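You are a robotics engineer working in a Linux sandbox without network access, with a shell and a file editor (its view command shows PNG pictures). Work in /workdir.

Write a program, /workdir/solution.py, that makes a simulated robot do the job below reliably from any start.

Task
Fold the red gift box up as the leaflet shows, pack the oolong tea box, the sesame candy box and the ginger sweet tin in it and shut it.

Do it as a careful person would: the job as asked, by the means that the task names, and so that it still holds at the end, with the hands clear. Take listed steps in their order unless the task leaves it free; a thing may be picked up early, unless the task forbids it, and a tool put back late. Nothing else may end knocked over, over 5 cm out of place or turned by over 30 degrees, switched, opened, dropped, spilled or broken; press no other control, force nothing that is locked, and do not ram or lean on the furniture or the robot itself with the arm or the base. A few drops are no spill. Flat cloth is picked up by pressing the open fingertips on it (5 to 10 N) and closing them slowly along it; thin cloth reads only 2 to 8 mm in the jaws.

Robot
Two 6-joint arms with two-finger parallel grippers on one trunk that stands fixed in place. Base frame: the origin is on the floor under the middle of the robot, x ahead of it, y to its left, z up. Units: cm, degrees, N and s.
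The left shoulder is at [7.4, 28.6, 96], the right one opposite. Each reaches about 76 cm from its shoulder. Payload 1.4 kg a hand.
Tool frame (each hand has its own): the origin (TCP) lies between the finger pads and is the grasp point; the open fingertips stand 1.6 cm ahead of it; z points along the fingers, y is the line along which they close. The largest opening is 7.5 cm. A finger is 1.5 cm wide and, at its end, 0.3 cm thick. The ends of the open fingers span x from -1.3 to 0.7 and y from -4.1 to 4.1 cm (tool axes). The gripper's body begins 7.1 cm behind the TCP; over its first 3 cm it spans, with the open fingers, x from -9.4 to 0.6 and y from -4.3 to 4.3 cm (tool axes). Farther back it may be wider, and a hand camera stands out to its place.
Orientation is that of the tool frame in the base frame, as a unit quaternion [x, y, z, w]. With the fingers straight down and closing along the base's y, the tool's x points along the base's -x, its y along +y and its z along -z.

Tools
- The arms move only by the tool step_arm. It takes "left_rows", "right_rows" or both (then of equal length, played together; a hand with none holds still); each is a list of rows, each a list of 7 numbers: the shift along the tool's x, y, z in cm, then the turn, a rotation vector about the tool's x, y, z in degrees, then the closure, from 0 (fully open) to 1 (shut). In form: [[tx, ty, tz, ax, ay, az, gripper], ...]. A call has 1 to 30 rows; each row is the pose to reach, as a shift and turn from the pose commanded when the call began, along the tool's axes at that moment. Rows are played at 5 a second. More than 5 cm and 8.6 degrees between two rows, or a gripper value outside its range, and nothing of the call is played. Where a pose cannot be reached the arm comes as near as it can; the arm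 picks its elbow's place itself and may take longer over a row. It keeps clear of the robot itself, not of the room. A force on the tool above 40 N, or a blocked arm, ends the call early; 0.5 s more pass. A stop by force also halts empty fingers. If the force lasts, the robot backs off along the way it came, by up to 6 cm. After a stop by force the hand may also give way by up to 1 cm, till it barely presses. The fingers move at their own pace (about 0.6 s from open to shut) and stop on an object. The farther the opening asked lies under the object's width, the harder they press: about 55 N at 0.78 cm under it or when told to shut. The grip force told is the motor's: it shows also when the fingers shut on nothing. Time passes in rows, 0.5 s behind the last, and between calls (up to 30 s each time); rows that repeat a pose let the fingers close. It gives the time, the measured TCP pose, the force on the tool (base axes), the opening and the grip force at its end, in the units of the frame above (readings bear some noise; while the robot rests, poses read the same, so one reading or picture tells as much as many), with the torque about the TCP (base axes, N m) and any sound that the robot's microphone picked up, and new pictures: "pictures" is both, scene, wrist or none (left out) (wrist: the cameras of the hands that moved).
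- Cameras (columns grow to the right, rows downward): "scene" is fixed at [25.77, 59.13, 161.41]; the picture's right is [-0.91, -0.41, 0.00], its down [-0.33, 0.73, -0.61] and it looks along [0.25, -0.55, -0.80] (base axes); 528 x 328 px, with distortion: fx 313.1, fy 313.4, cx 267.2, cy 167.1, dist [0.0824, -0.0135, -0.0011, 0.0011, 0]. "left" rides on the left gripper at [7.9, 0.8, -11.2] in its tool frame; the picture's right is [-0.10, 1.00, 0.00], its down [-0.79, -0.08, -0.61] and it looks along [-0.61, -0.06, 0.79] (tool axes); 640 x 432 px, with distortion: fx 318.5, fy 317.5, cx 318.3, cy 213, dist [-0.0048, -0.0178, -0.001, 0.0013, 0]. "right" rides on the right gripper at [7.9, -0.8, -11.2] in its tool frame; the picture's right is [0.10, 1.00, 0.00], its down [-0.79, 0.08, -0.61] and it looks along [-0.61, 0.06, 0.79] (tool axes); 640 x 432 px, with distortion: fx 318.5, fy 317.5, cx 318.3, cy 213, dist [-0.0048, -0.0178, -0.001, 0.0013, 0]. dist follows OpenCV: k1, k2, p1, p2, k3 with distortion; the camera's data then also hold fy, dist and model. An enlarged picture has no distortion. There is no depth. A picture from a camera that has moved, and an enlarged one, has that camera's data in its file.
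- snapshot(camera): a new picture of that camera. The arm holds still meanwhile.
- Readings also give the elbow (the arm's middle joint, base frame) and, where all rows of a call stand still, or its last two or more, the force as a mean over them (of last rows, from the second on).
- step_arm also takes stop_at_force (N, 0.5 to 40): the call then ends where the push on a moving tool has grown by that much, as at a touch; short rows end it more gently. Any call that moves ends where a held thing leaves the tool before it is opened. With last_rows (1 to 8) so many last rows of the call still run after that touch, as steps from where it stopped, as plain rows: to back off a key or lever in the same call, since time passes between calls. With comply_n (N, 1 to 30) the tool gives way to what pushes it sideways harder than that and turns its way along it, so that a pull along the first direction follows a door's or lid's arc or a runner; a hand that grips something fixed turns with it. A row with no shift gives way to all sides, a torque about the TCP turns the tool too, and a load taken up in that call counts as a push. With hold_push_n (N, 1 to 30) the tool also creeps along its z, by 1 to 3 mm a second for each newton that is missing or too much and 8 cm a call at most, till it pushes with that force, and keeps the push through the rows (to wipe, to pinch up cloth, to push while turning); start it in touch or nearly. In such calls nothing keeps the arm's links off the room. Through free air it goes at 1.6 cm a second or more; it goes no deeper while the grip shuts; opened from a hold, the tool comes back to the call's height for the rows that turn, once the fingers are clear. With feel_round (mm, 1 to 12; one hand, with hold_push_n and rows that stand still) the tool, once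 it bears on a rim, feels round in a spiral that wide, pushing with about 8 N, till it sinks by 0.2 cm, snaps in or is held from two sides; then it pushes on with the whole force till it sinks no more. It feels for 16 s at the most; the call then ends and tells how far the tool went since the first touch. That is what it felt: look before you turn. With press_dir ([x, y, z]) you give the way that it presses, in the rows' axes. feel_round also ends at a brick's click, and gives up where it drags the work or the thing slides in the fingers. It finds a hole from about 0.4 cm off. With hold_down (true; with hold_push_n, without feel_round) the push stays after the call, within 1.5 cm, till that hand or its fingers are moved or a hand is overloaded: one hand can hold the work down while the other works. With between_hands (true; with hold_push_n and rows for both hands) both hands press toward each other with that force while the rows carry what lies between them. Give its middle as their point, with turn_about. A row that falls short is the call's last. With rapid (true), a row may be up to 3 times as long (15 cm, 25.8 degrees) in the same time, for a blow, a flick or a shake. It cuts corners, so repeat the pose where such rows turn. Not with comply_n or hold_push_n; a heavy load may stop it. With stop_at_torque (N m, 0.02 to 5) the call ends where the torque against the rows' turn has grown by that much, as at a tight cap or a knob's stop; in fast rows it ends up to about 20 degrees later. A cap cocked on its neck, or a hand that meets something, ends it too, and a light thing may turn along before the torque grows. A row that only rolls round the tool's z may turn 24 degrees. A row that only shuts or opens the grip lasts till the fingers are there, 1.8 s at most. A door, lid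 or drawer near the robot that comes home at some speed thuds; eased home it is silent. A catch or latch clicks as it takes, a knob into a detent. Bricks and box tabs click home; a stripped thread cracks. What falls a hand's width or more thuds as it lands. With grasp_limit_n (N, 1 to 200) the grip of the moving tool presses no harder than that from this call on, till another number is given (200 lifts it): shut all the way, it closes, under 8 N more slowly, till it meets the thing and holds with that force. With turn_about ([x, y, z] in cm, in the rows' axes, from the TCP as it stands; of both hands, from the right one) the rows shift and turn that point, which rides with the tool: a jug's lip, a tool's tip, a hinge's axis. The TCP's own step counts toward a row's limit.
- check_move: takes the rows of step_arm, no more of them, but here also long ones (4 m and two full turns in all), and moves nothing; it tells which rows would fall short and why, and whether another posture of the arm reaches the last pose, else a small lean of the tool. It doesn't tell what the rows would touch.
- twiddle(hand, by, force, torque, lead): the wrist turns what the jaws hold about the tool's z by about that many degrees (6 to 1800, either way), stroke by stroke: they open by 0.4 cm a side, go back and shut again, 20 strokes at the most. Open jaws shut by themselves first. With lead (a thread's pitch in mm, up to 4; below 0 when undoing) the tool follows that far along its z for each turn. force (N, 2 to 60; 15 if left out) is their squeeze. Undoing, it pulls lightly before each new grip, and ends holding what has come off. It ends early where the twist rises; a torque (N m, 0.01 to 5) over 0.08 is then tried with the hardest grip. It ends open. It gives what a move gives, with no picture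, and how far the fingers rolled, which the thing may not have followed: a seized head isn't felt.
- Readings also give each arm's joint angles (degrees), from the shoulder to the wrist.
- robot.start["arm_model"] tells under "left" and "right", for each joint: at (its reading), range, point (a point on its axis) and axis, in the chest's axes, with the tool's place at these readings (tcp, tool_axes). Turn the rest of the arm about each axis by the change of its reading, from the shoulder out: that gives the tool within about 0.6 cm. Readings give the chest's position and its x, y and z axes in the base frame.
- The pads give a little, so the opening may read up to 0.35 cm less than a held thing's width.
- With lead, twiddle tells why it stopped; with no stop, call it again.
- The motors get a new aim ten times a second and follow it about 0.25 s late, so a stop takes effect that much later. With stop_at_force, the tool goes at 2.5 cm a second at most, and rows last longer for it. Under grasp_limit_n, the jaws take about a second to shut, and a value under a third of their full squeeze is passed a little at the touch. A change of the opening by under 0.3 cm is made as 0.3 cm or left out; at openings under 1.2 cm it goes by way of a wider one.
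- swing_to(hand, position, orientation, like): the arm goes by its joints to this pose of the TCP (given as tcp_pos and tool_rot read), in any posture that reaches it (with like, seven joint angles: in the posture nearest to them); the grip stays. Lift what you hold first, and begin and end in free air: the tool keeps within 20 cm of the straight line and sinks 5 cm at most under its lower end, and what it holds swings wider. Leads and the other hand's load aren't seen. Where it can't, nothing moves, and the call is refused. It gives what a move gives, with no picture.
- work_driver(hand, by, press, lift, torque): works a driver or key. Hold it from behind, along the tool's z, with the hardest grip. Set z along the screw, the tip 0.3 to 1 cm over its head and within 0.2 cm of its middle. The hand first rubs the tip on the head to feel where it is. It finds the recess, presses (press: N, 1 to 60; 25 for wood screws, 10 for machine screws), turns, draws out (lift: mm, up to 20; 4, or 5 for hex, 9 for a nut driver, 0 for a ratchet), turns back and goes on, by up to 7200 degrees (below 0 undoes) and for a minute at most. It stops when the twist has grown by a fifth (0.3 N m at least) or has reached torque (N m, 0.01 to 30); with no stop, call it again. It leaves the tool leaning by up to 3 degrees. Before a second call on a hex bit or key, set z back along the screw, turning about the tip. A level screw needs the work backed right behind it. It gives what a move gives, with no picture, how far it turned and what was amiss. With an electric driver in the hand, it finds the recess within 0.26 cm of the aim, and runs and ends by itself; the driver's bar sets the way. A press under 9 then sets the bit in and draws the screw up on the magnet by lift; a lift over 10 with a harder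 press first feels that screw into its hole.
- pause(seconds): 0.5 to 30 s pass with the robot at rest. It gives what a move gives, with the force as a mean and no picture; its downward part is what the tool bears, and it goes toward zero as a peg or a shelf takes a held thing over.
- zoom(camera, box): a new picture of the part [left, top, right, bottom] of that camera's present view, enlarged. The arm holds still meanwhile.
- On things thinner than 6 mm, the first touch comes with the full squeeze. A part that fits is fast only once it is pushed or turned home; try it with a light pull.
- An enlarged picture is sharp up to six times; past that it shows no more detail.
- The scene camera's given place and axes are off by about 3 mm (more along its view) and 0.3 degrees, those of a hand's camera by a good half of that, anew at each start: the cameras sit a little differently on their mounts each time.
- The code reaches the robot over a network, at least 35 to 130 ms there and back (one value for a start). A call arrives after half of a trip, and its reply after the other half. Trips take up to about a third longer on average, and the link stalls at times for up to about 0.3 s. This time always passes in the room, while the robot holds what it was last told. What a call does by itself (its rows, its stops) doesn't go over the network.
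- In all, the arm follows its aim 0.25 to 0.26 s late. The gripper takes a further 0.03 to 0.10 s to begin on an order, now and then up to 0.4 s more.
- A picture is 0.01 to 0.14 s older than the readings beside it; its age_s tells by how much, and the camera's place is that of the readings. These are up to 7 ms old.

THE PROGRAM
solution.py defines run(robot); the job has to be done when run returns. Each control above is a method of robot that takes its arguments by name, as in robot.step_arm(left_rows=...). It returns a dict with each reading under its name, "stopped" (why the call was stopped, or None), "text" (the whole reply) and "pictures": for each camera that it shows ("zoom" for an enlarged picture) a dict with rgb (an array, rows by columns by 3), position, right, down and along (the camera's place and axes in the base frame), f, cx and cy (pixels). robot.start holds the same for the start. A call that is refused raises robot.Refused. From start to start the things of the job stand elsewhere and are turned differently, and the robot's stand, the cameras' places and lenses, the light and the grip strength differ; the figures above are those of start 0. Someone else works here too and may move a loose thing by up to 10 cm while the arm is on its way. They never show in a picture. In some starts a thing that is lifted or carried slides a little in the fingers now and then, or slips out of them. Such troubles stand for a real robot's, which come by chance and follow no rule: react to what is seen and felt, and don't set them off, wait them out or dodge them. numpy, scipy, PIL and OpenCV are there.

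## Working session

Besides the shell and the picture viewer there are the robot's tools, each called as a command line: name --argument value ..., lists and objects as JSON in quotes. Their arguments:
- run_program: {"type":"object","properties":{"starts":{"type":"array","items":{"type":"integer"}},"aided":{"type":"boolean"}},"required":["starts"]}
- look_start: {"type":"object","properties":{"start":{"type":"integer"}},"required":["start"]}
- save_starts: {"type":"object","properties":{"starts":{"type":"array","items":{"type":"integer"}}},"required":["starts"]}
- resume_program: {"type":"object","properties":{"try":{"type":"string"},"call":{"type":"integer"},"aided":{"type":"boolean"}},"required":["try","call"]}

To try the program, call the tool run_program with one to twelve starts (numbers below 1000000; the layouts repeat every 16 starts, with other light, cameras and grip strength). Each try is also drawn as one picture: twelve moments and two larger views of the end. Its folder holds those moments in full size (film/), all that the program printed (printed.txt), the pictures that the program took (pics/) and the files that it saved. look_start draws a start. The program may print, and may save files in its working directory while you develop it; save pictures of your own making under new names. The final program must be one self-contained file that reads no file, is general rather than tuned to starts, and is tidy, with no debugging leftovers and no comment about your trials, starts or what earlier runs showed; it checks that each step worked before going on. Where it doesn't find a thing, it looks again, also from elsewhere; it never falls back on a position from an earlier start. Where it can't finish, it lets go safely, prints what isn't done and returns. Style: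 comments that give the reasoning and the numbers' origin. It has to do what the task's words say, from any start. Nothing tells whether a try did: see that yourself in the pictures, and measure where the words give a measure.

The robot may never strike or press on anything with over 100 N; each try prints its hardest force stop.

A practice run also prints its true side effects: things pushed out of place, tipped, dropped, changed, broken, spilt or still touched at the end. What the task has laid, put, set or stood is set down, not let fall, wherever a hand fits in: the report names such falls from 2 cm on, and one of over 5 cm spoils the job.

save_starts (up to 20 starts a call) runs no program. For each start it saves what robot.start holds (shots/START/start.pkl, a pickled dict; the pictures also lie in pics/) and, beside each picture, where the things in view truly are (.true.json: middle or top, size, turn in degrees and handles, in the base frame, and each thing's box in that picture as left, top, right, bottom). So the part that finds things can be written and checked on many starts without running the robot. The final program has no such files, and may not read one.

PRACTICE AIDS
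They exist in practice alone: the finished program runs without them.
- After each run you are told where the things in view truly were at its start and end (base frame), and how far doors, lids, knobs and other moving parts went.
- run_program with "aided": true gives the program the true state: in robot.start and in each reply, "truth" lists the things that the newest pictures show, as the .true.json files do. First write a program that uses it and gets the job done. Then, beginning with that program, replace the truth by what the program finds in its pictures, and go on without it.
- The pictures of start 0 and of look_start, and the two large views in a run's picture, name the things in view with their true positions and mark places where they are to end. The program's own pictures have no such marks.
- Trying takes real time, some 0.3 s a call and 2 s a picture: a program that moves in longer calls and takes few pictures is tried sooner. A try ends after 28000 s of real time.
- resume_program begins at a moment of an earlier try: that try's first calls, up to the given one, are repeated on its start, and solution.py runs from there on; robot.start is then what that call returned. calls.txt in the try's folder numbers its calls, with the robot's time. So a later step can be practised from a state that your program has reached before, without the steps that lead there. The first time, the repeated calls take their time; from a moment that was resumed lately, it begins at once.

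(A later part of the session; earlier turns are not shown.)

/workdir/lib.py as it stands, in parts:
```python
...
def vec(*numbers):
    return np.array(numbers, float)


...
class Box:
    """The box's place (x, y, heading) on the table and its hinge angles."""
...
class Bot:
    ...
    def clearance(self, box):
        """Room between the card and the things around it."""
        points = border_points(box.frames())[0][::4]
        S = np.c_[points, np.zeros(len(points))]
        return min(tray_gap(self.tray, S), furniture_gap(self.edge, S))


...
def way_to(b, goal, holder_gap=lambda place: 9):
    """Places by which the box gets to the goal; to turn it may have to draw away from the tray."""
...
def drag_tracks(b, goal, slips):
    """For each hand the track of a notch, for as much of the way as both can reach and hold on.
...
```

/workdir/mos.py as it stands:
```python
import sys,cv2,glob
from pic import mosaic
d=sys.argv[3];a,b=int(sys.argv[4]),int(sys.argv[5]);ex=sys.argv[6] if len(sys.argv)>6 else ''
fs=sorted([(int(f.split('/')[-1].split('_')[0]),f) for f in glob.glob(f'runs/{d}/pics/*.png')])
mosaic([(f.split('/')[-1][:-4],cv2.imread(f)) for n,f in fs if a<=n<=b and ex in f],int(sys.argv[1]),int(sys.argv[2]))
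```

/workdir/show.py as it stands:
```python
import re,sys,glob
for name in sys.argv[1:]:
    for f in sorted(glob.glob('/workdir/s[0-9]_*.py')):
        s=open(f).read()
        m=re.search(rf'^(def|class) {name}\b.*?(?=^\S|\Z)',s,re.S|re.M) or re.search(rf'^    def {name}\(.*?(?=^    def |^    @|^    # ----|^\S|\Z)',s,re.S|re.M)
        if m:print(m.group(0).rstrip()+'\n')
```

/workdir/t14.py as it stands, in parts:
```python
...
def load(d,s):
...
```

View /workdir/runs/100_start225/film.png

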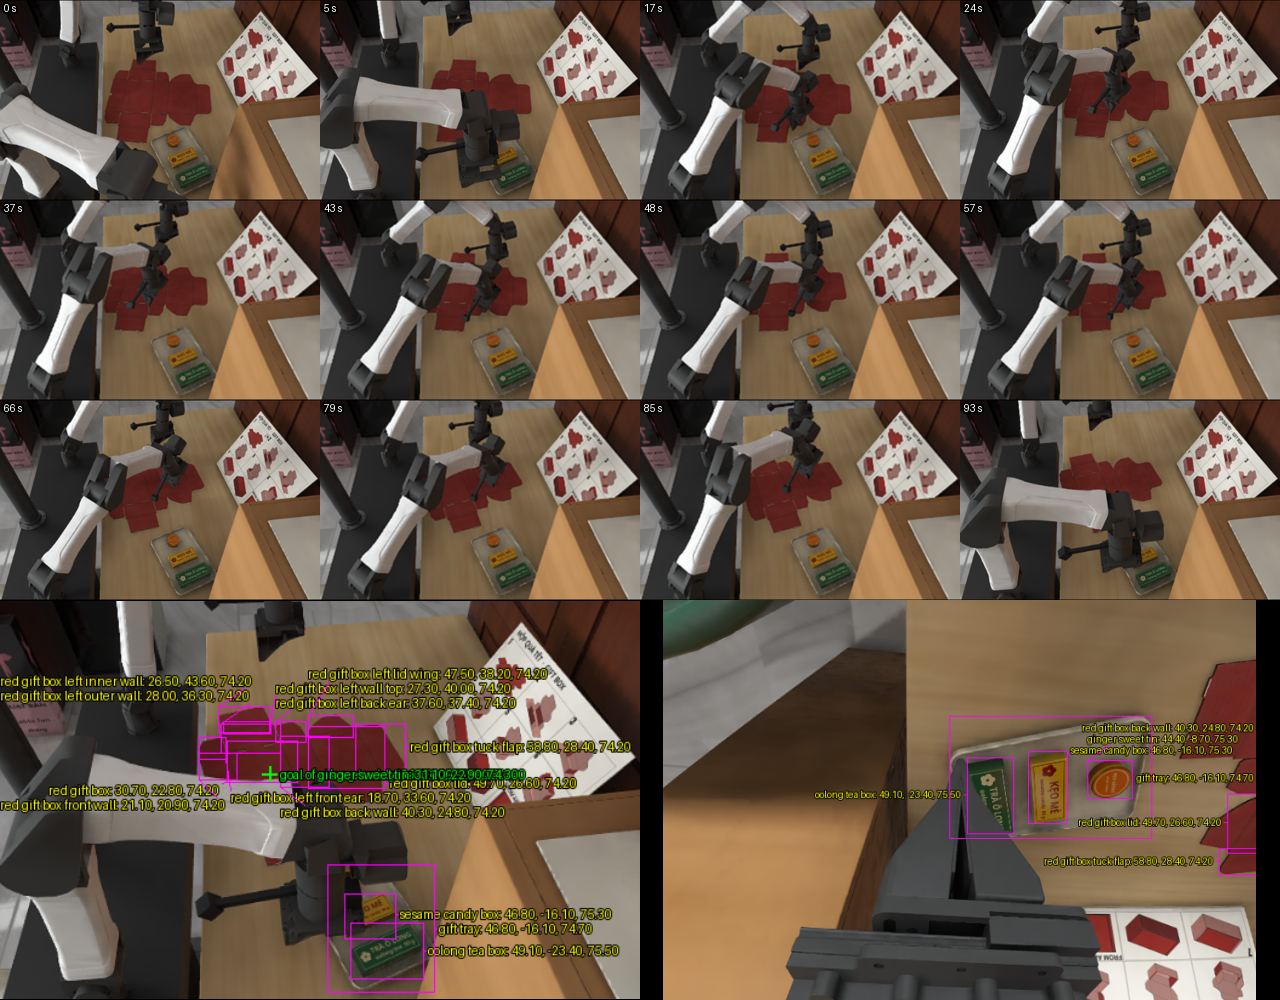

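View /workdir/runs/100_start228/film.png

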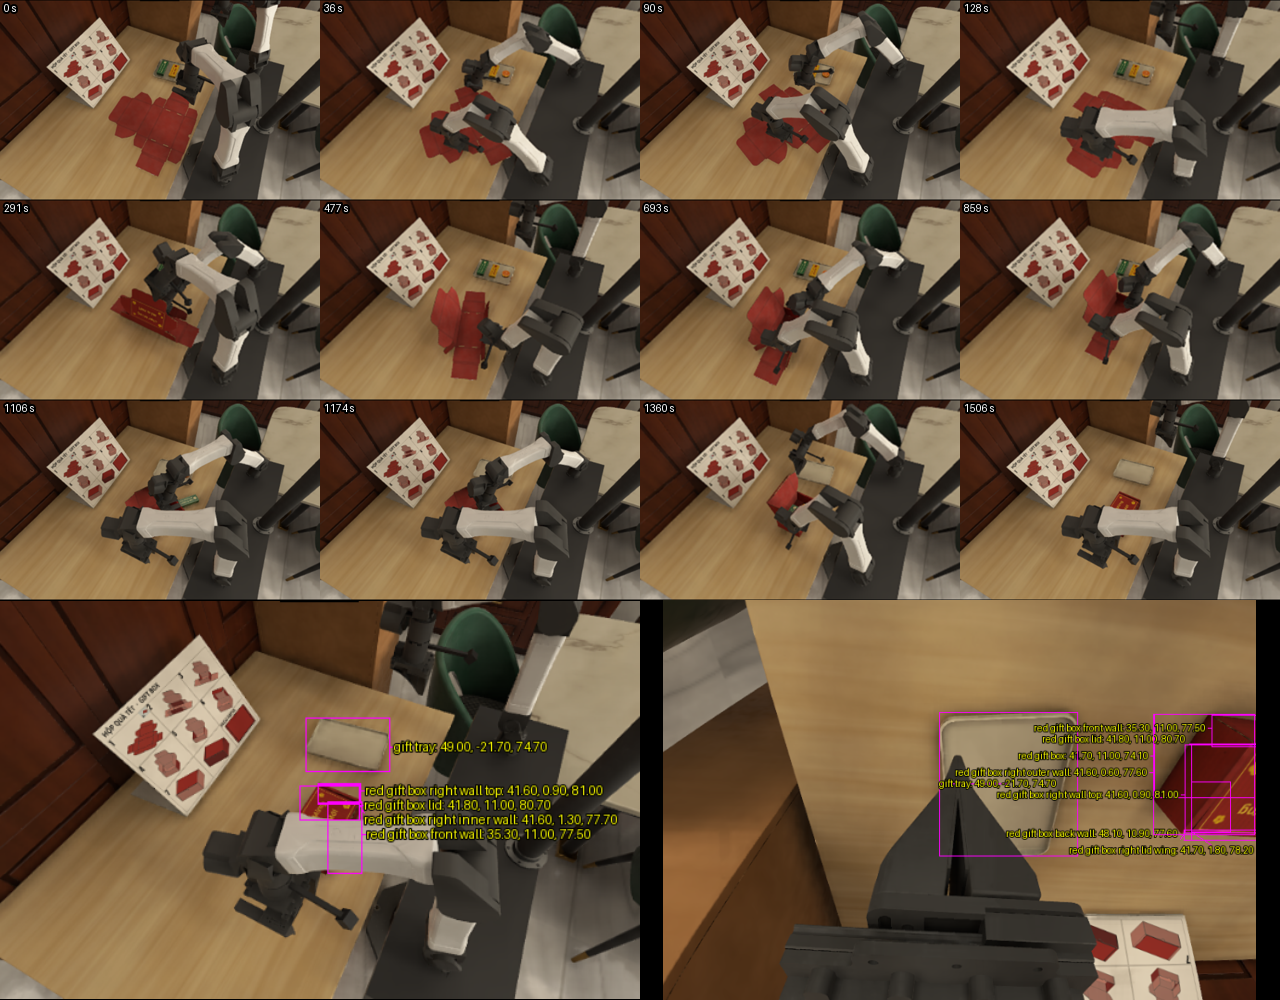

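```bash
cd /workdir && python3 show.py drag_tracks way_to drag wall_place apart_by find_blank; grep -n "NOTCHES" solution.py | head; grep -n "out of reach" solution.py; cat dry.py | head -70
```

```text
def drag_tracks(b, goal, slips):
    """For each hand the track of a notch, for as much of the way as both can reach and hold on.
    A track begins and ends 1.7 cm outside its notch. `slips` counts failures of each two notches."""
    def roomy(tracks, i):
        S = [b.arm[h].spheres(b.arm[h].solve(pose.p, pose.R)[0], 1) for h in END for pose in [drag_goal(h, tracks[h][i], 0)]]
        return min(map(trunk_gap, S)) > 1.2 and sphere_gap(*S) > 4

    spots, start, options = NOTCHES[:, 0], b.box.place, []
    outside = spots + 1.7 * unit(unit(NOTCHES[:, 1:] - spots[:, None]).sum(1))
    for way, share in part_ways(b, goal):
        places = np.linspace(start, start + way, int(max(abs(way[2]) / 5, np.hypot(*way[:2]) / 2)) + 2)
        tracks = np.array([xy @ rot_z(p[2])[:2, :2].T + p[:2]
                           for p, xy in [(start, outside), *[(p, spots) for p in places], (places[-1], outside)]])
        free = [tray_gap(b.tray, np.c_[track, np.tile((TABLE, 0), (len(track), 1))]) > 2
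                and track[:, 0].min() > max(26, b.edge + 1.5) for track in tracks.swapaxes(0, 1)]
        strain = {}
        for hand in END:
            radii = np.linalg.norm(tracks - BASE[hand], axis=2)
            near, far = radii.min(0), radii.max(0)
            strain[hand] = np.where(free & (near > 27) & (far < 61), np.maximum(far - 52, 0) + np.maximum(31 - near, 0), np.inf)
        apart = (tracks[:, :, None, 1] - tracks[:, None, :, 1]).min(0)
        holds = notch_holds(start, way)
        holds = np.minimum(holds, holds.T)
        cost = ((strain['left'][:, None] + strain['right'] + np.maximum(20 - apart, 0)) / 3
                + 4 * np.maximum(2.5 - holds, 0) ** 2 - 9 * np.log(share) + 5 * slips)
        options += [(cost[i, j], {'left': tracks[:, i], 'right': tracks[:, j]}, (i, j), places[-1])
                    for i, j in np.argwhere(np.isfinite(cost) & (holds > .4) & (apart > 3))]
    for _, chosen, notches, end in sorted(options, key=lambda option: option[0]):
        if all(roomy(chosen, i) for i in (0, -1, *[chosen[h][:, 0].argmin() for h in END])):
            return chosen, notches, end
    raise Stuck('the blank lies out of reach')

def way_to(b, goal, holder_gap=lambda place: 9):
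    """Places by which the box gets to the goal; to turn it may have to draw away from the tray."""
    start = b.box.place

    def gap(place):
        return min(b.clearance(Box(place, b.box.angles)), holder_gap(place))

    def tightest(way):
        legs = zip([start] + way, way)
        return min(gap(p) for a, c in legs for p in np.linspace(a, c, int(np.abs((c - a) / (3, 3, 8)).max()) + 2))

    enough = min(2.5, gap(start), gap(goal)) - .3
    ways = [[goal]]
    for dy in (0, 3, 6, 9, 12):
        for x in (start[0], goal[0], goal[0] + 2, goal[0] - 4):
            y = max(start[1], goal[1]) + dy
            ways.append([vec(x, y, start[2]), vec(x, y, goal[2]), goal])
    gaps = []
    for way in ways:
        gaps.append(tightest(way))
        if gaps[-1] >= enough:
            break
    return next(way for way, room in zip(ways, gaps) if room > max(gaps) - .3)      # the plainest of the best

def drag(b, tracks):
    """Slide and turn the flat blank between two fingertips that stand on the table beside it.

    A tilted hand that falls behind its command digs in and locks. So each short step is commanded
    from where the tip has got to, with a push against friction that is adapted as it goes.
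    """
    last, push = len(tracks['left']) - 1, dict.fromkeys(END, 1.5)

    def tip(h):
        p, R = b.pose(h)
        return p + R @ TIP - (0, 0, TABLE)

    def step(i):
        goals, wanted = {}, {}
        for h in END:
            here = tip(h)
            way = tracks[h][i] - here[:2]
            length = np.linalg.norm(way) + 1e-6
            wanted[h] = here[:2], way / length, min(length, 2)
            force = vec(*way / length * push[h] * min(1, length), -4)       # 4 N keep the tip on the table
            goals[h] = [drag_goal(h, here[:2] + way / length * min(length, 2), here[2], force)]
        b.go(goals, speed=3)
        for h, (here, direction, length) in wanted.items():
            if length > .6:
                push[h] = np.clip(push[h] + length - (tip(h)[:2] - here) @ direction, .5, 10)

    for h in sorted(END, key=lambda h: -np.linalg.norm(tracks[h][0] - tip(OTHER[h])[:2])):
        b.travel(h, drag_goal(h, tracks[h][0], 5))
    b.go({h: [drag_goal(h, tracks[h][0], .2), drag_goal(h, tracks[h][0], 0, vec(0, 0, -5))] for h in END}, speed=1.5)
    for i in range(1, last):
        for _ in range(4):
            step(i)
            if max(np.linalg.norm(tracks[h][i] - tip(h)[:2]) for h in END) < (1.2 if 1 < i < last - 1 else .7):
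                break
    b.go({h: [drag_goal(h, tip(h)[:2], .5), *[drag_goal(h, tracks[h][last], z) for z in (2, 9)]] for h in END}, speed=2)

def wall_place(b):
    """Where the long walls are raised; with the box nearer than x = 43 the left arm meets the trunk."""
    low = aimed(90, 30, 180)
    steep = aimed(90, 8, 180)
    keys = [('right', b.at((LINE, -18, 2), low, 0, finger(low, (0, 1, 0)))),
            ('right', b.at((LINE, -13, 1), steep, 0, finger(steep, (0, 1, 0)), (0, 12, 0))),
            ('right', on_wall(b, 'front wall', 8, radius=9)), ('right', on_wall(b, 'front wall', 148)),
            ('right', b.at((LINE, .2, .3), FLOOR_HOLDER, 1)), ('right', b.at((LINE, -7.5, 0), BACKSTOP, 1)),
            ('left', b.at((-3, 5.5, .3), aimed(277, 48, 180), 1)), ('left', on_page(b, 105, 24)),
            ('left', on_page(b, 58, 31)), ('left', on_wall(b, 'back wall', 36)),
            ('left', b.at((LINE, 37, 2), aimed(270, 10, 180), 0))]
    return b.best_place((45, 13, 0), keys, 43)

def apart_by(place, other):
    """How far the blank's rim has to go from one place to the other."""
    return np.linalg.norm((place - other) * (1, 1, .3))

def find_blank(b):
    """Search the whole table for the flat blank, then fit it and the hands' cameras to its edges."""
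    views = [b.view(camera) for camera in ('scene', *END)]
    card = sum(weight * view.from_above(view.red - view.wood) for weight, view in zip((1, .3, .3), views))
    place, match = best_match(card, np.maximum(-card, 0), OUTLINE.values(), range(-180, 180, 3))
    if match < .4:
        return False
    b.box = Box((*place[:2], wrap(place[2] + 60) - 60))     # turns are counted from the usual -60
    refine(b.box, views[:1], {}, 2, (6, 4, 3))
    views[0] = b.zoom(b.box.corners())
    refine(b.box, views, {}, 1, (36, 24, 16, 10, 6, 4, 3, 3))
    for hand, view in zip(END, views[1:]):
        b.learn(hand, view)
    return True

1234:NOTCHES = np.array([[(16.7, -7.2), (24.5, -6.5), (16.6, -11.4)], [(16.7, 7.2), (16.6, 11.4), (24.5, 6.5)],
1236:NOTCHES = np.vstack([NOTCHES, NOTCHES[:, (0, 2, 1)] * (-1, 1), [[(0, -12.75), (1.3, -13.8), (-1.3, -13.8)]]])
1250:    spots = NOTCHES[:, 0]
1251:    spans = np.linalg.norm(NOTCHES[:, :, None] - spots, axis=3)
1285:    spots, start, options = NOTCHES[:, 0], b.box.place, []
1286:    outside = spots + 1.7 * unit(unit(NOTCHES[:, 1:] - spots[:, None]).sum(1))
1352:    slips = np.zeros((len(NOTCHES), len(NOTCHES)))
899:        # A call ends at a stop, or at the first row that is out of reach.
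900:        unreached = re.findall(r'(left|right) hand out of reach(.*)', self.now['text'])
1308:    raise Stuck('the blank lies out of reach')
"""kinematics-only dry run of lib.py: python3 dry.py STARTS"""
import json,pickle,sys,time
import lib
from lib import *
np.set_printoptions(precision=1,suppress=True,linewidth=200)
class Fake:
    class Refused(Exception):pass
    def __init__(s,n):
        s.start=pickle.load(open(f'/workdir/shots/{n}/start.pkl','rb'));T=s.T={}
        for c in('scene','left','right'):
            for t in json.load(open(f'/workdir/shots/{n}/pics/000_{c}.true.json'))['things']:T[t['name']]=t
        s.r=dict(s.start);s.n=s.rows=s.pics=s.t=0;s.told={};s.q={h:np.array(s.r[h+'_joint angles'])[Arm.JOINTS] for h in END};s.g=dict.fromkeys(END,0);s.w=.2
    def step_arm(s,left_rows=None,right_rows=None,**kw):
        b=s.b;rows={h:x for h,x in(('left',left_rows),('right',right_rows)) if x};cmd=dict(b.command);w=np.zeros(6)+99;s.n+=1;F=b.box.frames() if b.box else {}
        n=len(list(rows.values())[0]);assert n<=30;s.t+=n/5+.6
        for i in range(n):
            for h in rows:
                r=np.array(rows[h][i]);p,R=b.command[h];new=(p+R@r[:3],R@from_vector(r[3:6]))
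                assert np.linalg.norm(new[0]-cmd[h][0])<5 and np.linalg.norm(to_vector(new[1].T@cmd[h][1]))<8.6
                cmd[h]=new;s.g[h]=r[6];s.q[h]=b.arm[h].inverse(*new,s.q[h])[0]
            if i%2 and i<n-1:continue
            S={h:b.arm[h].spheres(s.q[h],s.g[h]) for h in END}
            for h in rows:
                a=b.arm[h];free=b.goal[h].raw
                w=np.minimum(w,[s.q[h][2]-14,np.minimum(s.q[h]-a.low,a.high-s.q[h]).min()-3,sphere_gap(S['left'],S['right'])-1,trunk_gap(S[h])-.3,
                   panel_gap(F,S[h])+.3 if free else 9,tray_gap(b.tray,S[h][np.r_[4:10,14:len(S[h])]] if s.packing else S[h])+1.5*s.packing if b.tray is not None else 9])
        if w.min()<0:
            f=sys._getframe(1)
            while f.f_code.co_name in('go','move','park','track','travel','play','approach'):f=f.f_back
            k=f'{f.f_code.co_name}:{f.f_lineno}'+''.join(h[0] for h in rows);s.told[k]=np.minimum(s.told.get(k,99),w)
        s.r=dict(s.r,text='click',stopped=None)
        for h in END:
            p,R=cmd[h];q=s.q[h];g=b.goal.get(h)
            if g is not None and g.force is not None:p,R=g.p,g.R;q=b.arm[h].inverse(p,R,q)[0]
            s.r.update({h+'_tcp_pos':list(p),h+'_tool_rot':list(Rotation.from_matrix(R).as_quat()),h+'_joint angles':list(np.insert(q,2,0)),h+'_gripper_force':0,h+'_width':max(s.w,7.5*(1-s.g[h]))})
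        return s.r
    def pause(s,seconds):s.t+=seconds;return s.r
def main(n):
    F=Fake(n);b=F.b=Bot(F);t=F.T['red gift box'];tr=F.T.get('gift tray') or F.T['sesame candy box'];F.packing=0
    def survey(b):b.park('left','right');b.box=Box([*t['centre'][:2],t['yaw']]);b.tray=vec(*tr['centre'][:2],tr['yaw']);b.edge=[21.5,16.5,21.5,20.5,22.5,22.5,21.5,22.5,16.5,21.5,17.5,27.5,31.5,21.5,17.5,21.5][n]
    def see(*hands,guess=(),moved=1):
        F.pics+=1+len(hands)
        for k,(a,_) in dict(guess).items():b.box.angles[k]={140:150,141:150,143:150,145:150,120:134}.get(a,a)
        if 'left back ear' in guess and b.angle('back wall')>140:b.box.angles.update({h+' back ear':-63 for h in END})
        if 'tuck flap' in guess and guess['tuck flap'][0]==58:b.box.angles['lid']=-21
    def look(h):F.pics+=1
    def tracks(b,goal,slips):
        T=_t(b,goal,slips);F.next=T[2];return T
    def fb(b):b.box.place=F.next;F.drags+=1;F.pics+=4;return True
    def fi(b,it):x=F.T[it.name];it.place=vec(*x['centre'][:2],74.4,x['yaw']);F.w=it.size[1];F.packing=1;return True
    _r=b.route
    def route(hand,P,c):
        a=b.arm[hand];S=sweep(P);sv=[np.linalg.svd(a.jacobian(q)*vec(1,1,1,.35,.35,.35)[:,None])[1][-1] for q in S];z=[a.pose(q)[0][2] for q in S]
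        f=sys._getframe(1);L=f.f_locals;i=L.get('i');least=L.get('least',0)
        while f.f_code.co_name in('park','travel','approach'):f=f.f_back
        if 'R' in sys.argv and (min(sv)<.035 or least>.3 or max(z)>max(z[0],z[-1])+16):print('    route',f.f_code.co_name,hand[0],'i',i,'lack %.1f sv %.3f (%.3f %.3f) z %.0f n %d'%(least,min(sv),sv[0],sv[-1],max(z),len(S)))
        return _r(hand,P,c)
    b.route=route
    F.drags=0;lib.survey=survey;b.see=see;b.look=look;lib.drag_tracks=tracks;lib.find_blank=fb;lib.find_item=fi;lib.search_item=lambda b,it,*a:(fi(b,it),setattr(F,"w",.2),setattr(F,"packing",0))[0];lib.fit_item=lambda *a,**k:True;b.view=lambda c:0
    b.learn=lambda *a:0;out=[];bp=b.best_place;b.best_place=lambda *a,**k:out.append(bp(*a,**k)) or out[-1];plans=[];lib.plan_grasp=lambda *a:plans.append(_pg(*a)) or plans[-1];t0=time.process_time()
    for what,step,*a in job():
        if step is check_packing:continue
        if step is fold_wing:F.w=.2;F.packing=0
        try:step(b,*a)
        except Stuck as e:print('STUCK',what,e);break
    print(n,'calls',F.n,'pics',F.pics,'t %.0f'%F.t,'cpu %.0f'%(time.process_time()-t0),'drags',F.drags,*out,[tuple(int(x) for x in (*p[0],p[1])) for p in plans])
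    print('   ','; '.join(k+' '+' '.join('%s%.1f'%(nm,x) for nm,x in zip(('elbow','limit','arms','trunk','panel','tray'),w) if x<0) for k,w in F.told.items()))
_t=drag_tracks;_pg=plan_grasp
for n in sys.argv[1:]:
    if n!='R':main(int(n))
```

```bash
cd /workdir && cat runs/100_start225/calls.txt | awk '{printf "%s:%s:%s ", $1,$2,$4}'; echo; cat s7_run.py; cat mk.sh; ls shots | tr '\n' ' '
```

```text
1:2.5:step_arm 2:5.0:step_arm 3:5.1:snapshot 4:5.3:snapshot 5:5.4:snapshot 6:5.6:snapshot 7:6.1:zoom 8:10.4:step_arm 9:14.7:step_arm 10:16.7:step_arm 11:17.6:step_arm 12:18.4:step_arm 13:19.2:step_arm 14:20.3:step_arm 15:21.1:step_arm 16:22.2:step_arm 17:24.1:step_arm 18:24.2:snapshot 19:24.3:snapshot 20:24.4:snapshot 21:24.9:zoom 22:26.2:step_arm 23:27.2:step_arm 24:29.1:step_arm 25:29.9:step_arm 26:30.7:step_arm 27:31.5:step_arm 28:32.6:step_arm 29:33.5:step_arm 30:34.5:step_arm 31:36.7:step_arm 32:36.8:snapshot 33:36.9:snapshot 34:37.0:snapshot 35:37.6:zoom 36:39.3:step_arm 37:40.6:step_arm 38:42.6:step_arm 39:43.6:step_arm 40:44.5:step_arm 41:45.5:step_arm 42:46.6:step_arm 43:47.4:step_arm 44:48.2:step_arm 45:49.1:step_arm 46:51.3:step_arm 47:51.4:snapshot 48:51.5:snapshot 49:51.6:snapshot 50:52.2:zoom 51:53.6:step_arm 52:54.7:step_arm 53:56.8:step_arm 54:57.8:step_arm 55:58.6:step_arm 56:59.6:step_arm 57:60.4:step_arm 58:61.5:step_arm 59:62.3:step_arm 60:63.1:step_arm 61:64.1:step_arm 62:66.4:step_arm 63:66.5:snapshot 64:66.7:snapshot 65:66.8:snapshot 66:67.3:zoom 67:68.7:step_arm 68:69.8:step_arm 69:71.8:step_arm 70:72.8:step_arm 71:73.7:step_arm 72:74.7:step_arm 73:75.9:step_arm 74:76.8:step_arm 75:79.0:step_arm 76:79.1:snapshot 77:79.2:snapshot 78:79.3:snapshot 79:79.8:zoom 80:80.8:step_arm 81:82.7:step_arm 82:83.5:step_arm 83:85.3:step_arm 84:87.4:step_arm 85:92.9:step_arm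 

# -------------------------------------------------------------------------------------- the job

def job():
    """The leaflet's order: long walls, then ears and side wall at each end, then the lid."""
    things = items()
    return [('lay the blank out', lay_out),
            ('raise the front wall', front_wall),
            ('raise the back wall', back_wall),
            *[(f'{what} on the {hand}', step, hand) for hand in ('right', 'left')
              for what, step in (('fold the ears in', end_ears), ('lock the side wall', end_wall))],
            ("fold the lid's tuck flap", fold_tuck),
            ('set the box ready for packing', make_ready, things),
            *[(f'pack the {item.name}', pack, item) for item in things],
            ("set the things clear of the lid's wings", check_packing, things),
            *[(f"fold the lid's {hand} wing", fold_wing, hand) for hand in END],
            ('shut the lid', shut)]


def hands_off(b):
    """Let go of the box and take both hands away."""
    b.grip = None
    for hand in END:
        if b.pose(hand)[0][2] < TABLE + 20:
            with contextlib.suppress(Bumped):
                b.back_off(hand)
    b.park(*END)


def carry_out(b, step, *arguments):
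    """Each step goes by what it sees of the box, so after a stop it can simply be begun again."""
    for _ in range(2):
        try:
            return step(b, *arguments)
        except (Bumped, b.robot.Refused):
            hands_off(b)
            if b.box:
                b.see(*END, moved=3)
    step(b, *arguments)


def run(robot):
    b, steps = Bot(robot), job()
    try:
        while steps:
            carry_out(b, *steps[0][1:])
            steps.pop(0)
        print('The box is folded, packed and shut.')
    except (Stuck, Bumped, robot.Refused) as trouble:
        reason = trouble if isinstance(trouble, Stuck) else 'an arm is stopped again and again'
        print(f'Giving up: {reason}. Not done: ' + '; '.join(step[0] for step in steps) + '.')
        try:
            hands_off(b)
        except (Bumped, robot.Refused):
            print('The hands could not be drawn back all the way.')
#!/bin/bash
# ./mk.sh [dev-settings]   final form, or with the practice appendix
cd /workdir
cat s1_geo.py s2_box.py s3_see.py s4_bot.py s5_fold.py s6_pack.py s7_run.py > lib.py
if [ $# -gt 0 ]; then (cat lib.py; echo; echo "$*"; cat dev.py) > solution.py; else cp lib.py solution.py; fi
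python3 -m py_compile solution.py
0 1 10 11 12 13 14 15 2 3 4 5 6 7 8 9 
```

```bash
cd /workdir && sed -n 1228,1280p solution.py; python3 show.py survey clearance; grep -n "edge" solution.py | grep -E "b\.edge|self\.edge"; ls runs | grep -E "start(1|17|33|49|65|81|97|113|129|145|161|177|193)$"
```

```text
            break
    return next(way for way, room in zip(ways, gaps) if room > max(gaps) - .3)      # the plainest of the best


# Inner corners of the flat blank that take a fingertip: the tip's place in the corner, and where it
# would leave the two edges that meet there, the anticlockwise one first.
NOTCHES = np.array([[(16.7, -7.2), (24.5, -6.5), (16.6, -11.4)], [(16.7, 7.2), (16.6, 11.4), (24.5, 6.5)],
                    [(12, 13.7), (15.6, 18.6), (16.3, 12)], [(9.5, 25.75), (9.4, 29.6), (15.3, 23.5)]])
NOTCHES = np.vstack([NOTCHES, NOTCHES[:, (0, 2, 1)] * (-1, 1), [[(0, -12.75), (1.3, -13.8), (-1.3, -13.8)]]])


def drag_goal(hand, xy, height, force=None):
    """A shut hand over a point of the table, tilted outward as far as the reach needs."""
    x, y = xy - BASE[hand]
    heading = np.degrees(np.arctan2(y, x))
    R = aimed(heading, ramp(np.hypot(x, y), (27, -10), (38, 0), (62, 36)), heading + 180)
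    return Goal(vec(*xy, TABLE + height) - R @ TIP, R, 1, force)


def notch_holds(start, way):
    """For a tip in each notch (rows) with the other tip in each notch (columns): by how much the
    two would have to part for it to slide out as they move the blank that way."""
    spots = NOTCHES[:, 0]
    spans = np.linalg.norm(NOTCHES[:, :, None] - spots, axis=3)
    depths = spans[:, 1:] - spans[:, :1]
    # The blank's friction acts about 15 cm from its middle, which lies at Y = 6.
    turn, shift = np.radians(way[2]), way[:2] @ rot_z(start[2] + way[2] / 2)[:2, :2] - (6 * np.radians(way[2]), 0)
    moments = 15 ** 2 * turn + ((0, 6) - spots) @ (shift[1], -shift[0])
    return np.minimum(np.where(moments > 0, depths[:, 0], depths[:, 1]), 2 + 3 * depths.min(1))


def apart_by(place, other):
    """How far the blank's rim has to go from one place to the other."""
    return np.linalg.norm((place - other) * (1, 1, .3))


def part_ways(b, goal):
    """Moves that bring the blank nearer to the goal and keep it off the tray, and the share of the
    way that each makes good. Turn and shift need not keep step: the hands' reach may not let them."""
    start = b.box.place
    enough = min(2.5, b.clearance(b.box), b.clearance(Box(goal))) - .5
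    ways = [(goal - start) * share for share in (1, .8, .6, .45, .3, .2, .1)]
    ways += [(goal - start) * (shift, shift, turn) + (aside, 0, 0) for shift in (1, .5, 0)
             for turn in (1, .7, .4, 0) for aside in (0, 3, -3)]
    for way in ways:
        share = 1 - apart_by(start + way, goal) / apart_by(start, goal)
        if share > .09 and (share < .11 or min(b.clearance(Box(start + k * way)) for k in (.5, 1)) > enough):
            yield way, share


def drag_tracks(b, goal, slips):
    """For each hand the track of a notch, for as much of the way as both can reach and hold on.
    A track begins and ends 1.7 cm outside its notch. `slips` counts failures of each two notches."""
def survey(b):
    """Find the table's near edge, the blank and the tray. What an arm hides in one picture shows
    in another, so the arms are moved until all is found."""
    b.park('left', 'right')
    views = [View(b.scene, white_balance(b.scene))]
    for outward in (12, -12, 0):
        views.append(b.view('scene'))
        table = np.max([view.from_above(view.wood) for view in views], 0)[:50, 20:120].mean(1)
        b.edge = MAP[np.cumsum(table - .4 * table[38:].mean()).argmin(), 0, 0] + .5
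        b.tray = find_tray(b, views)
        if find_blank(b) and b.tray is not None:
            return
        for hand in END:
            b.travel(hand, Goal((32, -END[hand] * (32 + outward), 100), DOWN))
    raise Stuck('the blank or the tray is nowhere to be seen')

    def clearance(self, box):
        """Room between the card and the things around it."""
        points = border_points(box.frames())[0][::4]
        S = np.c_[points, np.zeros(len(points))]
        return min(tray_gap(self.tray, S), furniture_gap(self.edge, S))

814:        self.box = self.tray = self.edge = self.grip = None
973:        return min(gaps if self.tray is None else gaps + [tray_gap(self.tray, S), furniture_gap(self.edge, S)])
1120:            gaps = [self.clearance(box), corners[:4, 0].min() - self.edge + 1, place[0] - least_x + 2, other_gap(box)]
1133:        return min(tray_gap(self.tray, S), furniture_gap(self.edge, S))
1183:    table = (MAP[..., 0] > b.edge) & (MAP[..., 1] > -48)
1196:        b.edge = MAP[np.cumsum(table - .4 * table[38:].mean()).argmin(), 0, 0] + .5
1292:                and track[:, 0].min() > max(26, b.edge + 1.5) for track in tracks.swapaxes(0, 1)]
2486:    where = (MAP[..., 0] > b.edge + 1) & (MAP[..., 1] > -48) & (off_rim(b.tray, MAP) < reach) & beside_box
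2552:            (S[20:, 2] - S[20:, 3]).min() - TABLE - 2.6, furniture_gap(b.edge, S)]
075_start1
076_start1
078_start17
079_start33
084_start49
085_start65
086_start81
087_start97
088_start113
091_start129
094_start145
095_start161
096_start177
099_start193
```

```bash
cd /workdir && python3 mos.py 3 500 runs/100_start225 0 90 zoom; cat t14.py | head -40
```

```text
from lib import *
import pickle,glob,sys
np.set_printoptions(precision=1,suppress=True,linewidth=200)
def load(d,s):
    st,M,box,g,goal,tr,ck=pickle.load(open(d+f'/step{s}.pkl','rb'))
    b=Bot.__new__(Bot);b.__dict__.update(st);b.arm={h:Arm(M['arm_model'][h],np.array(M['chest position']),h) for h in END}
    b.offsets={h:Offsets(b.arm[h]) for h in END}
    for h in END:
        for x in st['seen'][h]:b.offsets[h].add(*x)
    b.box=box and Box(*box);b.goal={};b.grip=None
    b.now={}
    for h in END:
        p,R=b.command[h];q=b.arm[h].solve(p,R)[0]
        b.now.update({h+'_tcp_pos':list(p),h+'_tool_rot':list(Rotation.from_matrix(R).as_quat()),h+'_joint angles':list(np.insert(q,2,0)),h+'_width':1})
    return b
if __name__=='__main__':
  for d in sorted(glob.glob('runs/086_start*')):
    for s,h in ((3,'right'),(5,'left')):
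        try:b=load(d,s+1 if glob.glob(d+f'/step{s+1}.pkl') else s)
        except Exception as e:continue
        b.box.place=[vec(*map(float,re.search(r'\[(.*)\]',l).group(1).split())) for l in open(d+'/log.txt') if 'place end_ears' in l][(s-3)//2]
        a=load(d,s).angle(h+' back ear')
        G=[on_ear(b,h,'back',a,back=4.5,clear=1.8),on_ear(b,h,'back',a,back=2,clear=1.8),on_ear(b,h,'back',a,clear=1.5),on_ear(b,h,'back',a,1),on_ear(b,h,'back',-10,1),on_ear(b,h,'back',20,1),on_ear(b,h,'back',60,0,7)]
        print(d[-2:],h,b.box.place,'%.0f'%a,np.array([b.arm[h].solve(*b.aim(h,g))[0][2] for g in G]),np.array([b.arm[h].solve(g.p,g.R)[0][2] for g in G[:2]]))
  print(b.arm['left'].low,b.arm['left'].high)Traceback (most recent call last):
  File "/workdir/mos.py", line 5, in <module>
    mosaic([(f.split('/')[-1][:-4],cv2.imread(f)) for n,f in fs if a<=n<=b and ex in f],int(sys.argv[1]),int(sys.argv[2]))
    ~~~~~~^^^^^^^^^^^^^^^^^^^^^^^^^^^^^^^^^^^^^^^^^^^^^^^^^^^^^^^^^^^^^^^^^^^^^^^^^^^^^^^^^^^^^^^^^^^^^^^^^^^^^^^^^^^^^^^^
  File "/workdir/pic.py", line 18, in mosaic
    cv2.imwrite('/workdir/v.png',W)
    ~~~~~~~~~~~^^^^^^^^^^^^^^^^^^^^
cv2.error: OpenCV(4.12.0) /io/opencv/modules/imgcodecs/src/loadsave.cpp:1146: error: (-215:Assertion failed) !_img.empty() in function 'imwrite'
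```

View /workdir/v.png

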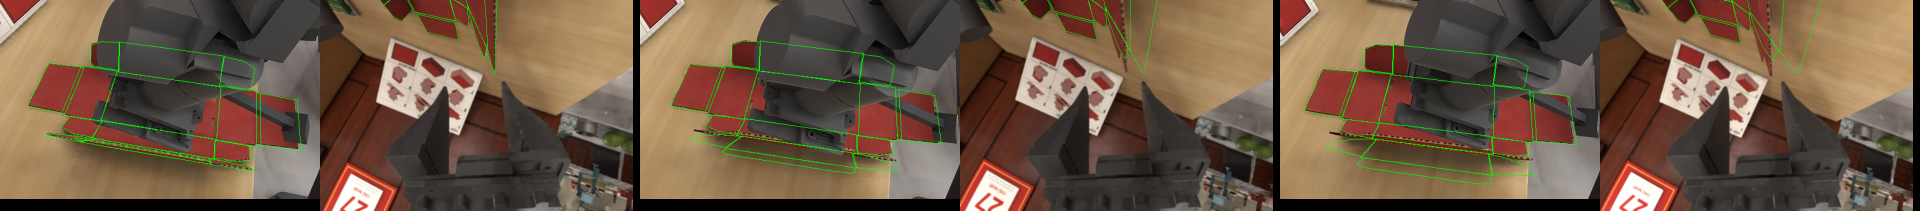

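```bash
cd /workdir && ls runs/099_start193 | head -30; grep -m14 -i -E "drag|place|tray|edge" runs/099_start193/log.txt | cut -c1-200; cat > t40.py <<'E'
from t14 import *
import lib,time
b=load('runs/099_start193',1)
print(b.tray,b.edge,b.home)
for st in [(33.3,17.7,-101),(30.7,22.8,-79)]:
    b.box=Box(vec(*st));goal=b.home;slips=np.zeros((9,9))
    print('start',st,'clear',b.clearance(b.box))
    for _ in range(22):
        if np.abs((goal - b.box.place) / (1.5, 1.5, 4.5)).max() < 1: print('ok');break
        way = way_to(b, goal)
        aim = next((p for p in way if np.abs((p - b.box.place) / (2.5, 2.5, 9)).max() > 1), goal)
        try: tr,n,end=drag_tracks(b,aim,slips)
        except Stuck as e: print('STUCK',b.box.place,way);break
        print('  ',b.box.place,'aim',aim,n,end,tr['left'][0],tr['right'][0]);b.box=Box(end)
E
python3 t40.py; python3 show.py furniture_gap tray_gap trunk_gap; grep -n "^BASE\|^END" solution.py
```

```text
calls.txt
film
film.png
log.txt
pics
printed.txt
rec.pkl
solution.py
step0.pkl
step1.pkl
step10.pkl
step11.pkl
step12.pkl
step13.pkl
step14.pkl
step15.pkl
step2.pkl
step3.pkl
step4.pkl
step5.pkl
step6.pkl
step7.pkl
step8.pkl
step9.pkl
   7    4.8 blank True [  33.7   17.8 -101.1] [  33.3   17.7 -101. ] tray [ 47. -16.  16.] edge 17.5
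   7    4.8 place wall_place:1830 [ 43.  16. -12.]
   8   10.2     go drag:1338 l tip [-17.9   8.1   5.1] goal [-17.9   7.9   5.1] F [ 0.4 -3.8  0.4] w 0.00 g 42
   9   14.4     go drag:1338 r tip [18.1  8.2  5.1] goal [18.7  8.2  4.7] F [ 3.  -2.2  0.5] w 0.00 g 46
  10   16.2     go drag:1339 l tip [-17.9   8.3  -0.2] goal [-17.9   8.4   0. ] F [-0.8 -2.   5.8] w 0.00 g 41 r tip [17.9  8.5  0.5] goal [17.9  8.4  0. ] F [-2.   2.7  6.6] w 0.00 g 46
  16   22.5     go drag:1345 l tip [-20.9   7.6   8.6] goal [-20.9   7.8   9. ] F [ 0.8  0.8 -1.2] w 0.00 g 41 r tip [15.1  7.7  8.7] goal [15.   7.8  9. ] F [-1.4  0.8 -1.8] w 0.00 g 46
  20   22.5 blank True [  34.1   20.  -100.1] [  33.6   19.9 -100. ] tray [ 47. -16.  16.] edge 17.5
  21   24.5     go drag:1338 r tip [17.6  8.5  5.6] goal [18.4  8.   5.1] F [ 1.9 -1.3 -0.1] w 0.00 g 46
  22   25.5     go drag:1338 l tip [-18.2   8.4   5.4] goal [-17.9   7.9   5.1] F [0.  1.  0.8] w 0.00 g 41
  23   27.3     go drag:1339 l tip [-18.1   8.2  -0.1] goal [-17.9   8.4   0. ] F [ 0.2 -1.7  5.8] w 0.00 g 41 r tip [18.1  8.2  0.1] goal [17.9  8.4  0. ] F [ 2.3 -2.2  5.2] w 0.00 g 46
  29   34.1     go drag:1345 l tip [-20.7   7.7   8.6] goal [-20.9   7.8   9. ] F [ 1.4 -0.3 -1.5] w 0.00 g 41 r tip [15.1  7.5  8.5] goal [15.   7.8  9. ] F [ 0.1  0.7 -0.7] w 0.00 g 46
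  33   34.1 blank True [ 34.1  21.9 -98.4] [ 33.7  21.8 -99. ] tray [ 47. -16.  16.] edge 17.5
  34   36.5     go drag:1338 r tip [13.7 14.   5.3] goal [14.1 13.8  5.2] F [ 3.7 -4.  -0.4] w 0.00 g 46
  35   37.8     go drag:1338 l tip [-13.6  14.1   5.3] goal [-13.6  13.7   5.1] F [ 0.3 -2.1 -0.2] w 0.00 g 41
[ 47. -16.  16.] 17.5 [ 43.  16. -12.]
start (33.3, 17.7, -101) clear 1.0300316444625084
   [  33.3   17.7 -101. ] aim [  33.3   20.7 -101. ] (np.int64(5), np.int64(1)) [  33.3   20.7 -101. ] [44.9 33.7] [38.1 -1.5]
   [  33.3   20.7 -101. ] aim [  33.3   23.7 -101. ] (np.int64(5), np.int64(1)) [  33.3   23.7 -101. ] [44.9 36.7] [38.1  1.5]
   [  33.3   23.7 -101. ] aim [ 33.3  23.7 -12. ] (np.int64(6), np.int64(2)) [ 33.3  23.7 -83.2] [49.8 34.4] [44.6  7.6]
   [ 33.3  23.7 -83.2] aim [ 33.3  23.7 -12. ] (np.int64(7), np.int64(0)) [ 33.3  23.7 -12. ] [58.6 37.7] [27.1  4.9]
   [ 33.3  23.7 -12. ] aim [ 43.  16. -12.] (np.int64(7), np.int64(0)) [ 40.  16. -12.] [28.2 52.1] [49.1 11.8]
   [ 40.  16. -12.] aim [ 43.  16. -12.] (np.int64(1), np.int64(8)) [ 43.  16. -12.] [59.3 20.4] [37.   1.9]
ok
start (30.7, 22.8, -79) clear 4.848459045037657
STUCK [ 30.7  22.8 -79. ] [array([ 30.7,  22.8, -79. ]), array([ 30.7,  22.8, -12. ]), array([ 43.,  16., -12.])]
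def furniture_gap(edge, S):
    """Room to the cabinet at the table's right end, and to the leaflet's stand at its far side."""
    x, y, _, r = S.T
    cabinet = np.maximum(edge + 26 - x, y + 49)
    return (np.minimum(cabinet, edge + 55 - x) - r).min()

def tray_gap(tray, S):
    """Room to the tray (16 x 24 cm) with the things on it, which reach 2.6 cm above the table."""
    beside = np.maximum(np.abs((S[:, :2] - tray[:2]) @ rot_z(tray[2])[:2, :2]) - (8, 12), 0)
    above = np.maximum(S[:, 2] - TABLE - 2.8, 0)
    return (np.hypot(np.linalg.norm(beside, axis=1), above) - S[:, 3]).min()

def trunk_gap(S):
    """Room to the two shelves of the trunk that the arms refuse to come near."""
    x, y, z, r = S[:-6].T
    gaps = []
    for front, bottom, top, half in ((20.1, 86.8, 88.7, 45.5), (24.6, 82.8, 85.3, 48.4)):
        apart = [np.maximum(x - front, 0), np.maximum(top - z, z - bottom), np.maximum(abs(y) - half, 0)]
        gaps.append((np.linalg.norm(apart, axis=0) - r).min())
    return min(gaps)

20:END = {'left': -1, 'right': 1}          # sign of X at the end of the box that a hand works on
22:BASE = {'left': np.array([6., 30]), 'right': np.array([6., -30])}   # each arm's first axis
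```

```bash
cd /workdir && cat mos.py; python3 mos.py 3 500 runs/100_start225/pics 0 90 zoom || python3 mos.py 3 500 100_start225 0 90 zoom
```

```text
import sys,cv2,glob
from pic import mosaic
d=sys.argv[3];a,b=int(sys.argv[4]),int(sys.argv[5]);ex=sys.argv[6] if len(sys.argv)>6 else ''
fs=sorted([(int(f.split('/')[-1].split('_')[0]),f) for f in glob.glob(f'runs/{d}/pics/*.png')])
mosaic([(f.split('/')[-1][:-4],cv2.imread(f)) for n,f in fs if a<=n<=b and ex in f],int(sys.argv[1]),int(sys.argv[2]))Traceback (most recent call last):
  File "/workdir/mos.py", line 5, in <module>
    mosaic([(f.split('/')[-1][:-4],cv2.imread(f)) for n,f in fs if a<=n<=b and ex in f],int(sys.argv[1]),int(sys.argv[2]))
    ~~~~~~^^^^^^^^^^^^^^^^^^^^^^^^^^^^^^^^^^^^^^^^^^^^^^^^^^^^^^^^^^^^^^^^^^^^^^^^^^^^^^^^^^^^^^^^^^^^^^^^^^^^^^^^^^^^^^^^
  File "/workdir/pic.py", line 18, in mosaic
    cv2.imwrite('/workdir/v.png',W)
    ~~~~~~~~~~~^^^^^^^^^^^^^^^^^^^^
cv2.error: OpenCV(4.12.0) /io/opencv/modules/imgcodecs/src/loadsave.cpp:1146: error: (-215:Assertion failed) !_img.empty() in function 'imwrite'
```

```bash
cd /workdir && grep -n "drag_tracks" s*.py dev.py; nproc; cat > t41.py <<'E'
from t14 import *
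import lib,time
b=load('runs/099_start193',1)
slips=np.zeros((9,9));goal=b.home
for st in [(30.7,22.8,-79),(31.1,22.9,-79),(31.5,22.5,-80),(30,24,-75)]:
  b.box=Box(vec(*st));print(st)
  for aim in [goal]+[b.box.place+d for d in ((0,0,60),(4,0,0),(4,4,0),(4,-4,0),(0,-4,0),(0,4,0),(0,0,-20),(-4,0,0),(4,0,15),(4,0,-15))]:
    t=time.process_time()
    try: tr,n,end=drag_tracks(b,aim,slips);print('   ',aim,'clear %.1f'%b.clearance(Box(aim)),[int(i) for i in n],end,'%.2f s'%(time.process_time()-t))
    except Stuck: print('   ',aim,'none')
E
python3 t41.py; ls runs/100_start225/pics | grep zoom; for d in runs/099_start* runs/096_start* runs/095_start*; do [ -f $d/step1.pkl ] && echo -n "$d:$(( ${d##*start} % 16 )) "; done
```

```text
s5_fold.py:120:def drag_tracks(b, goal, slips):
s5_fold.py:200:        start, (tracks, notches, end) = b.box.place, drag_tracks(b, aim, slips)
solution.py:1278:def drag_tracks(b, goal, slips):
solution.py:1358:        start, (tracks, notches, end) = b.box.place, drag_tracks(b, aim, slips)
2
(30.7, 22.8, -79)
    [ 43.  16. -12.] none
    [ 30.7  22.8 -19. ] none
    [ 34.7  22.8 -79. ] clear 3.7 [6, 2] [ 32.7  22.8 -79. ] 0.08 s
    [ 34.7  26.8 -79. ] clear 5.2 [6, 2] [ 31.5  23.6 -79. ] 0.08 s
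    [ 34.7  18.8 -79. ] clear 0.0 [6, 2] [ 34.7  18.8 -79. ] 0.07 s
    [ 30.7  18.8 -79. ] clear 1.0 [5, 1] [ 30.7  18.8 -79. ] 0.06 s
    [ 30.7  26.8 -79. ] clear 8.7 [6, 2] [ 30.7  24.8 -79. ] 0.06 s
    [ 30.7  22.8 -99. ] clear 5.7 [6, 2] [ 30.7  22.8 -99. ] 0.08 s
    [ 26.7  22.8 -79. ] clear 6.0 [6, 2] [ 26.7  22.8 -79. ] 0.07 s
    [ 34.7  22.8 -64. ] clear 3.7 [6, 2] [ 31.5  22.8 -76. ] 0.09 s
    [ 34.7  22.8 -94. ] clear 3.7 [6, 2] [ 34.7  22.8 -94. ] 0.08 s
(31.1, 22.9, -79)
    [ 43.  16. -12.] none
    [ 31.1  22.9 -19. ] none
    [ 35.1  22.9 -79. ] clear 3.7 [6, 2] [ 32.3  22.9 -79. ] 0.28 s
    [ 35.1  26.9 -79. ] clear 4.8 [6, 2] [ 31.9  23.7 -79. ] 0.32 s
    [ 35.1  18.9 -79. ] clear 0.0 [6, 2] [ 35.1  18.9 -79. ] 0.12 s
    [ 31.1  18.9 -79. ] clear 1.0 [5, 1] [ 31.1  18.9 -79. ] 0.09 s
    [ 31.1  26.9 -79. ] clear 8.7 [5, 1] [ 28.1  26.9 -79. ] 0.21 s
    [ 31.1  22.9 -99. ] clear 5.5 [6, 2] [ 31.1  22.9 -99. ] 0.07 s
    [ 27.1  22.9 -79. ] clear 5.9 [5, 1] [ 27.1  22.9 -79. ] 0.07 s
    [ 35.1  22.9 -64. ] clear 3.7 [6, 2] [ 32.1  22.9 -79. ] 0.38 s
    [ 35.1  22.9 -94. ] clear 3.7 [6, 2] [ 35.1  22.9 -94. ] 0.09 s
(31.5, 22.5, -80)
    [ 43.  16. -12.] none
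    [ 31.5  22.5 -20. ] none
    [ 35.5  22.5 -80. ] clear 3.2 [6, 2] [ 33.5  22.5 -80. ] 0.23 s
    [ 35.5  26.5 -80. ] clear 4.4 [6, 2] [ 32.3  23.3 -80. ] 0.28 s
    [ 35.5  18.5 -80. ] clear 0.0 [6, 2] [ 35.5  18.5 -80. ] 0.12 s
    [ 31.5  18.5 -80. ] clear 0.4 [5, 1] [ 31.5  18.5 -80. ] 0.09 s
    [ 31.5  26.5 -80. ] clear 8.1 [6, 2] [ 31.5  24.5 -80. ] 0.17 s
    [  31.5   22.5 -100. ] clear 5.2 [6, 2] [  31.5   22.5 -100. ] 0.07 s
    [ 27.5  22.5 -80. ] clear 5.4 [5, 1] [ 27.5  22.5 -80. ] 0.07 s
    [ 35.5  22.5 -65. ] clear 3.2 [6, 2] [ 32.3  22.5 -77. ] 0.33 s
    [ 35.5  22.5 -95. ] clear 3.3 [6, 2] [ 35.5  22.5 -95. ] 0.08 s
(30, 24, -75)
    [ 43.  16. -12.] none
    [ 30.  24. -15.] none
    [ 34.  24. -75.] none
    [ 34.  28. -75.] none
    [ 34.  20. -75.] none
    [ 30.  20. -75.] clear 2.6 [5, 1] [ 30.  20. -75.] 0.10 s
    [ 30.  28. -75.] clear 9.9 [5, 1] [ 27.  28. -75.] 0.27 s
    [ 30.  24. -95.] clear 6.3 [5, 1] [ 27.  24. -83.] 0.09 s
    [ 26.  24. -75.] clear 7.6 [5, 1] [ 27.6  24.  -75. ] 0.07 s
    [ 34.  24. -60.] none
    [ 34.  24. -90.] none
007_zoom.json
007_zoom.png
024_zoom.json
024_zoom.png
040_zoom.json
040_zoom.png
057_zoom.json
057_zoom.png
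075_zoom.json
075_zoom.png
090_zoom.json
090_zoom.png
runs/099_start192:0 runs/099_start193:1 runs/099_start195:3 runs/099_start196:4 runs/099_start198:6 runs/099_start201:9 runs/099_start203:11 runs/099_start204:12 runs/099_start205:13 runs/099_start207:15 runs/099_start214:6 runs/099_start220:12 runs/096_start169:9 runs/096_start170:10 runs/096_start171:11 runs/096_start172:12 runs/096_start173:13 runs/096_start174:14 runs/096_start175:15 runs/096_start176:0 runs/096_start177:1 runs/096_start178:2 runs/096_start179:3 runs/096_start180:4 runs/095_start146:2 runs/095_start153:9 runs/095_start154:10 runs/095_start155:11 runs/095_start156:12 runs/095_start157:13 runs/095_start158:14 runs/095_start159:15 runs/095_start160:0 runs/095_start161:1 runs/095_start163:3 runs/095_start168:8 
```

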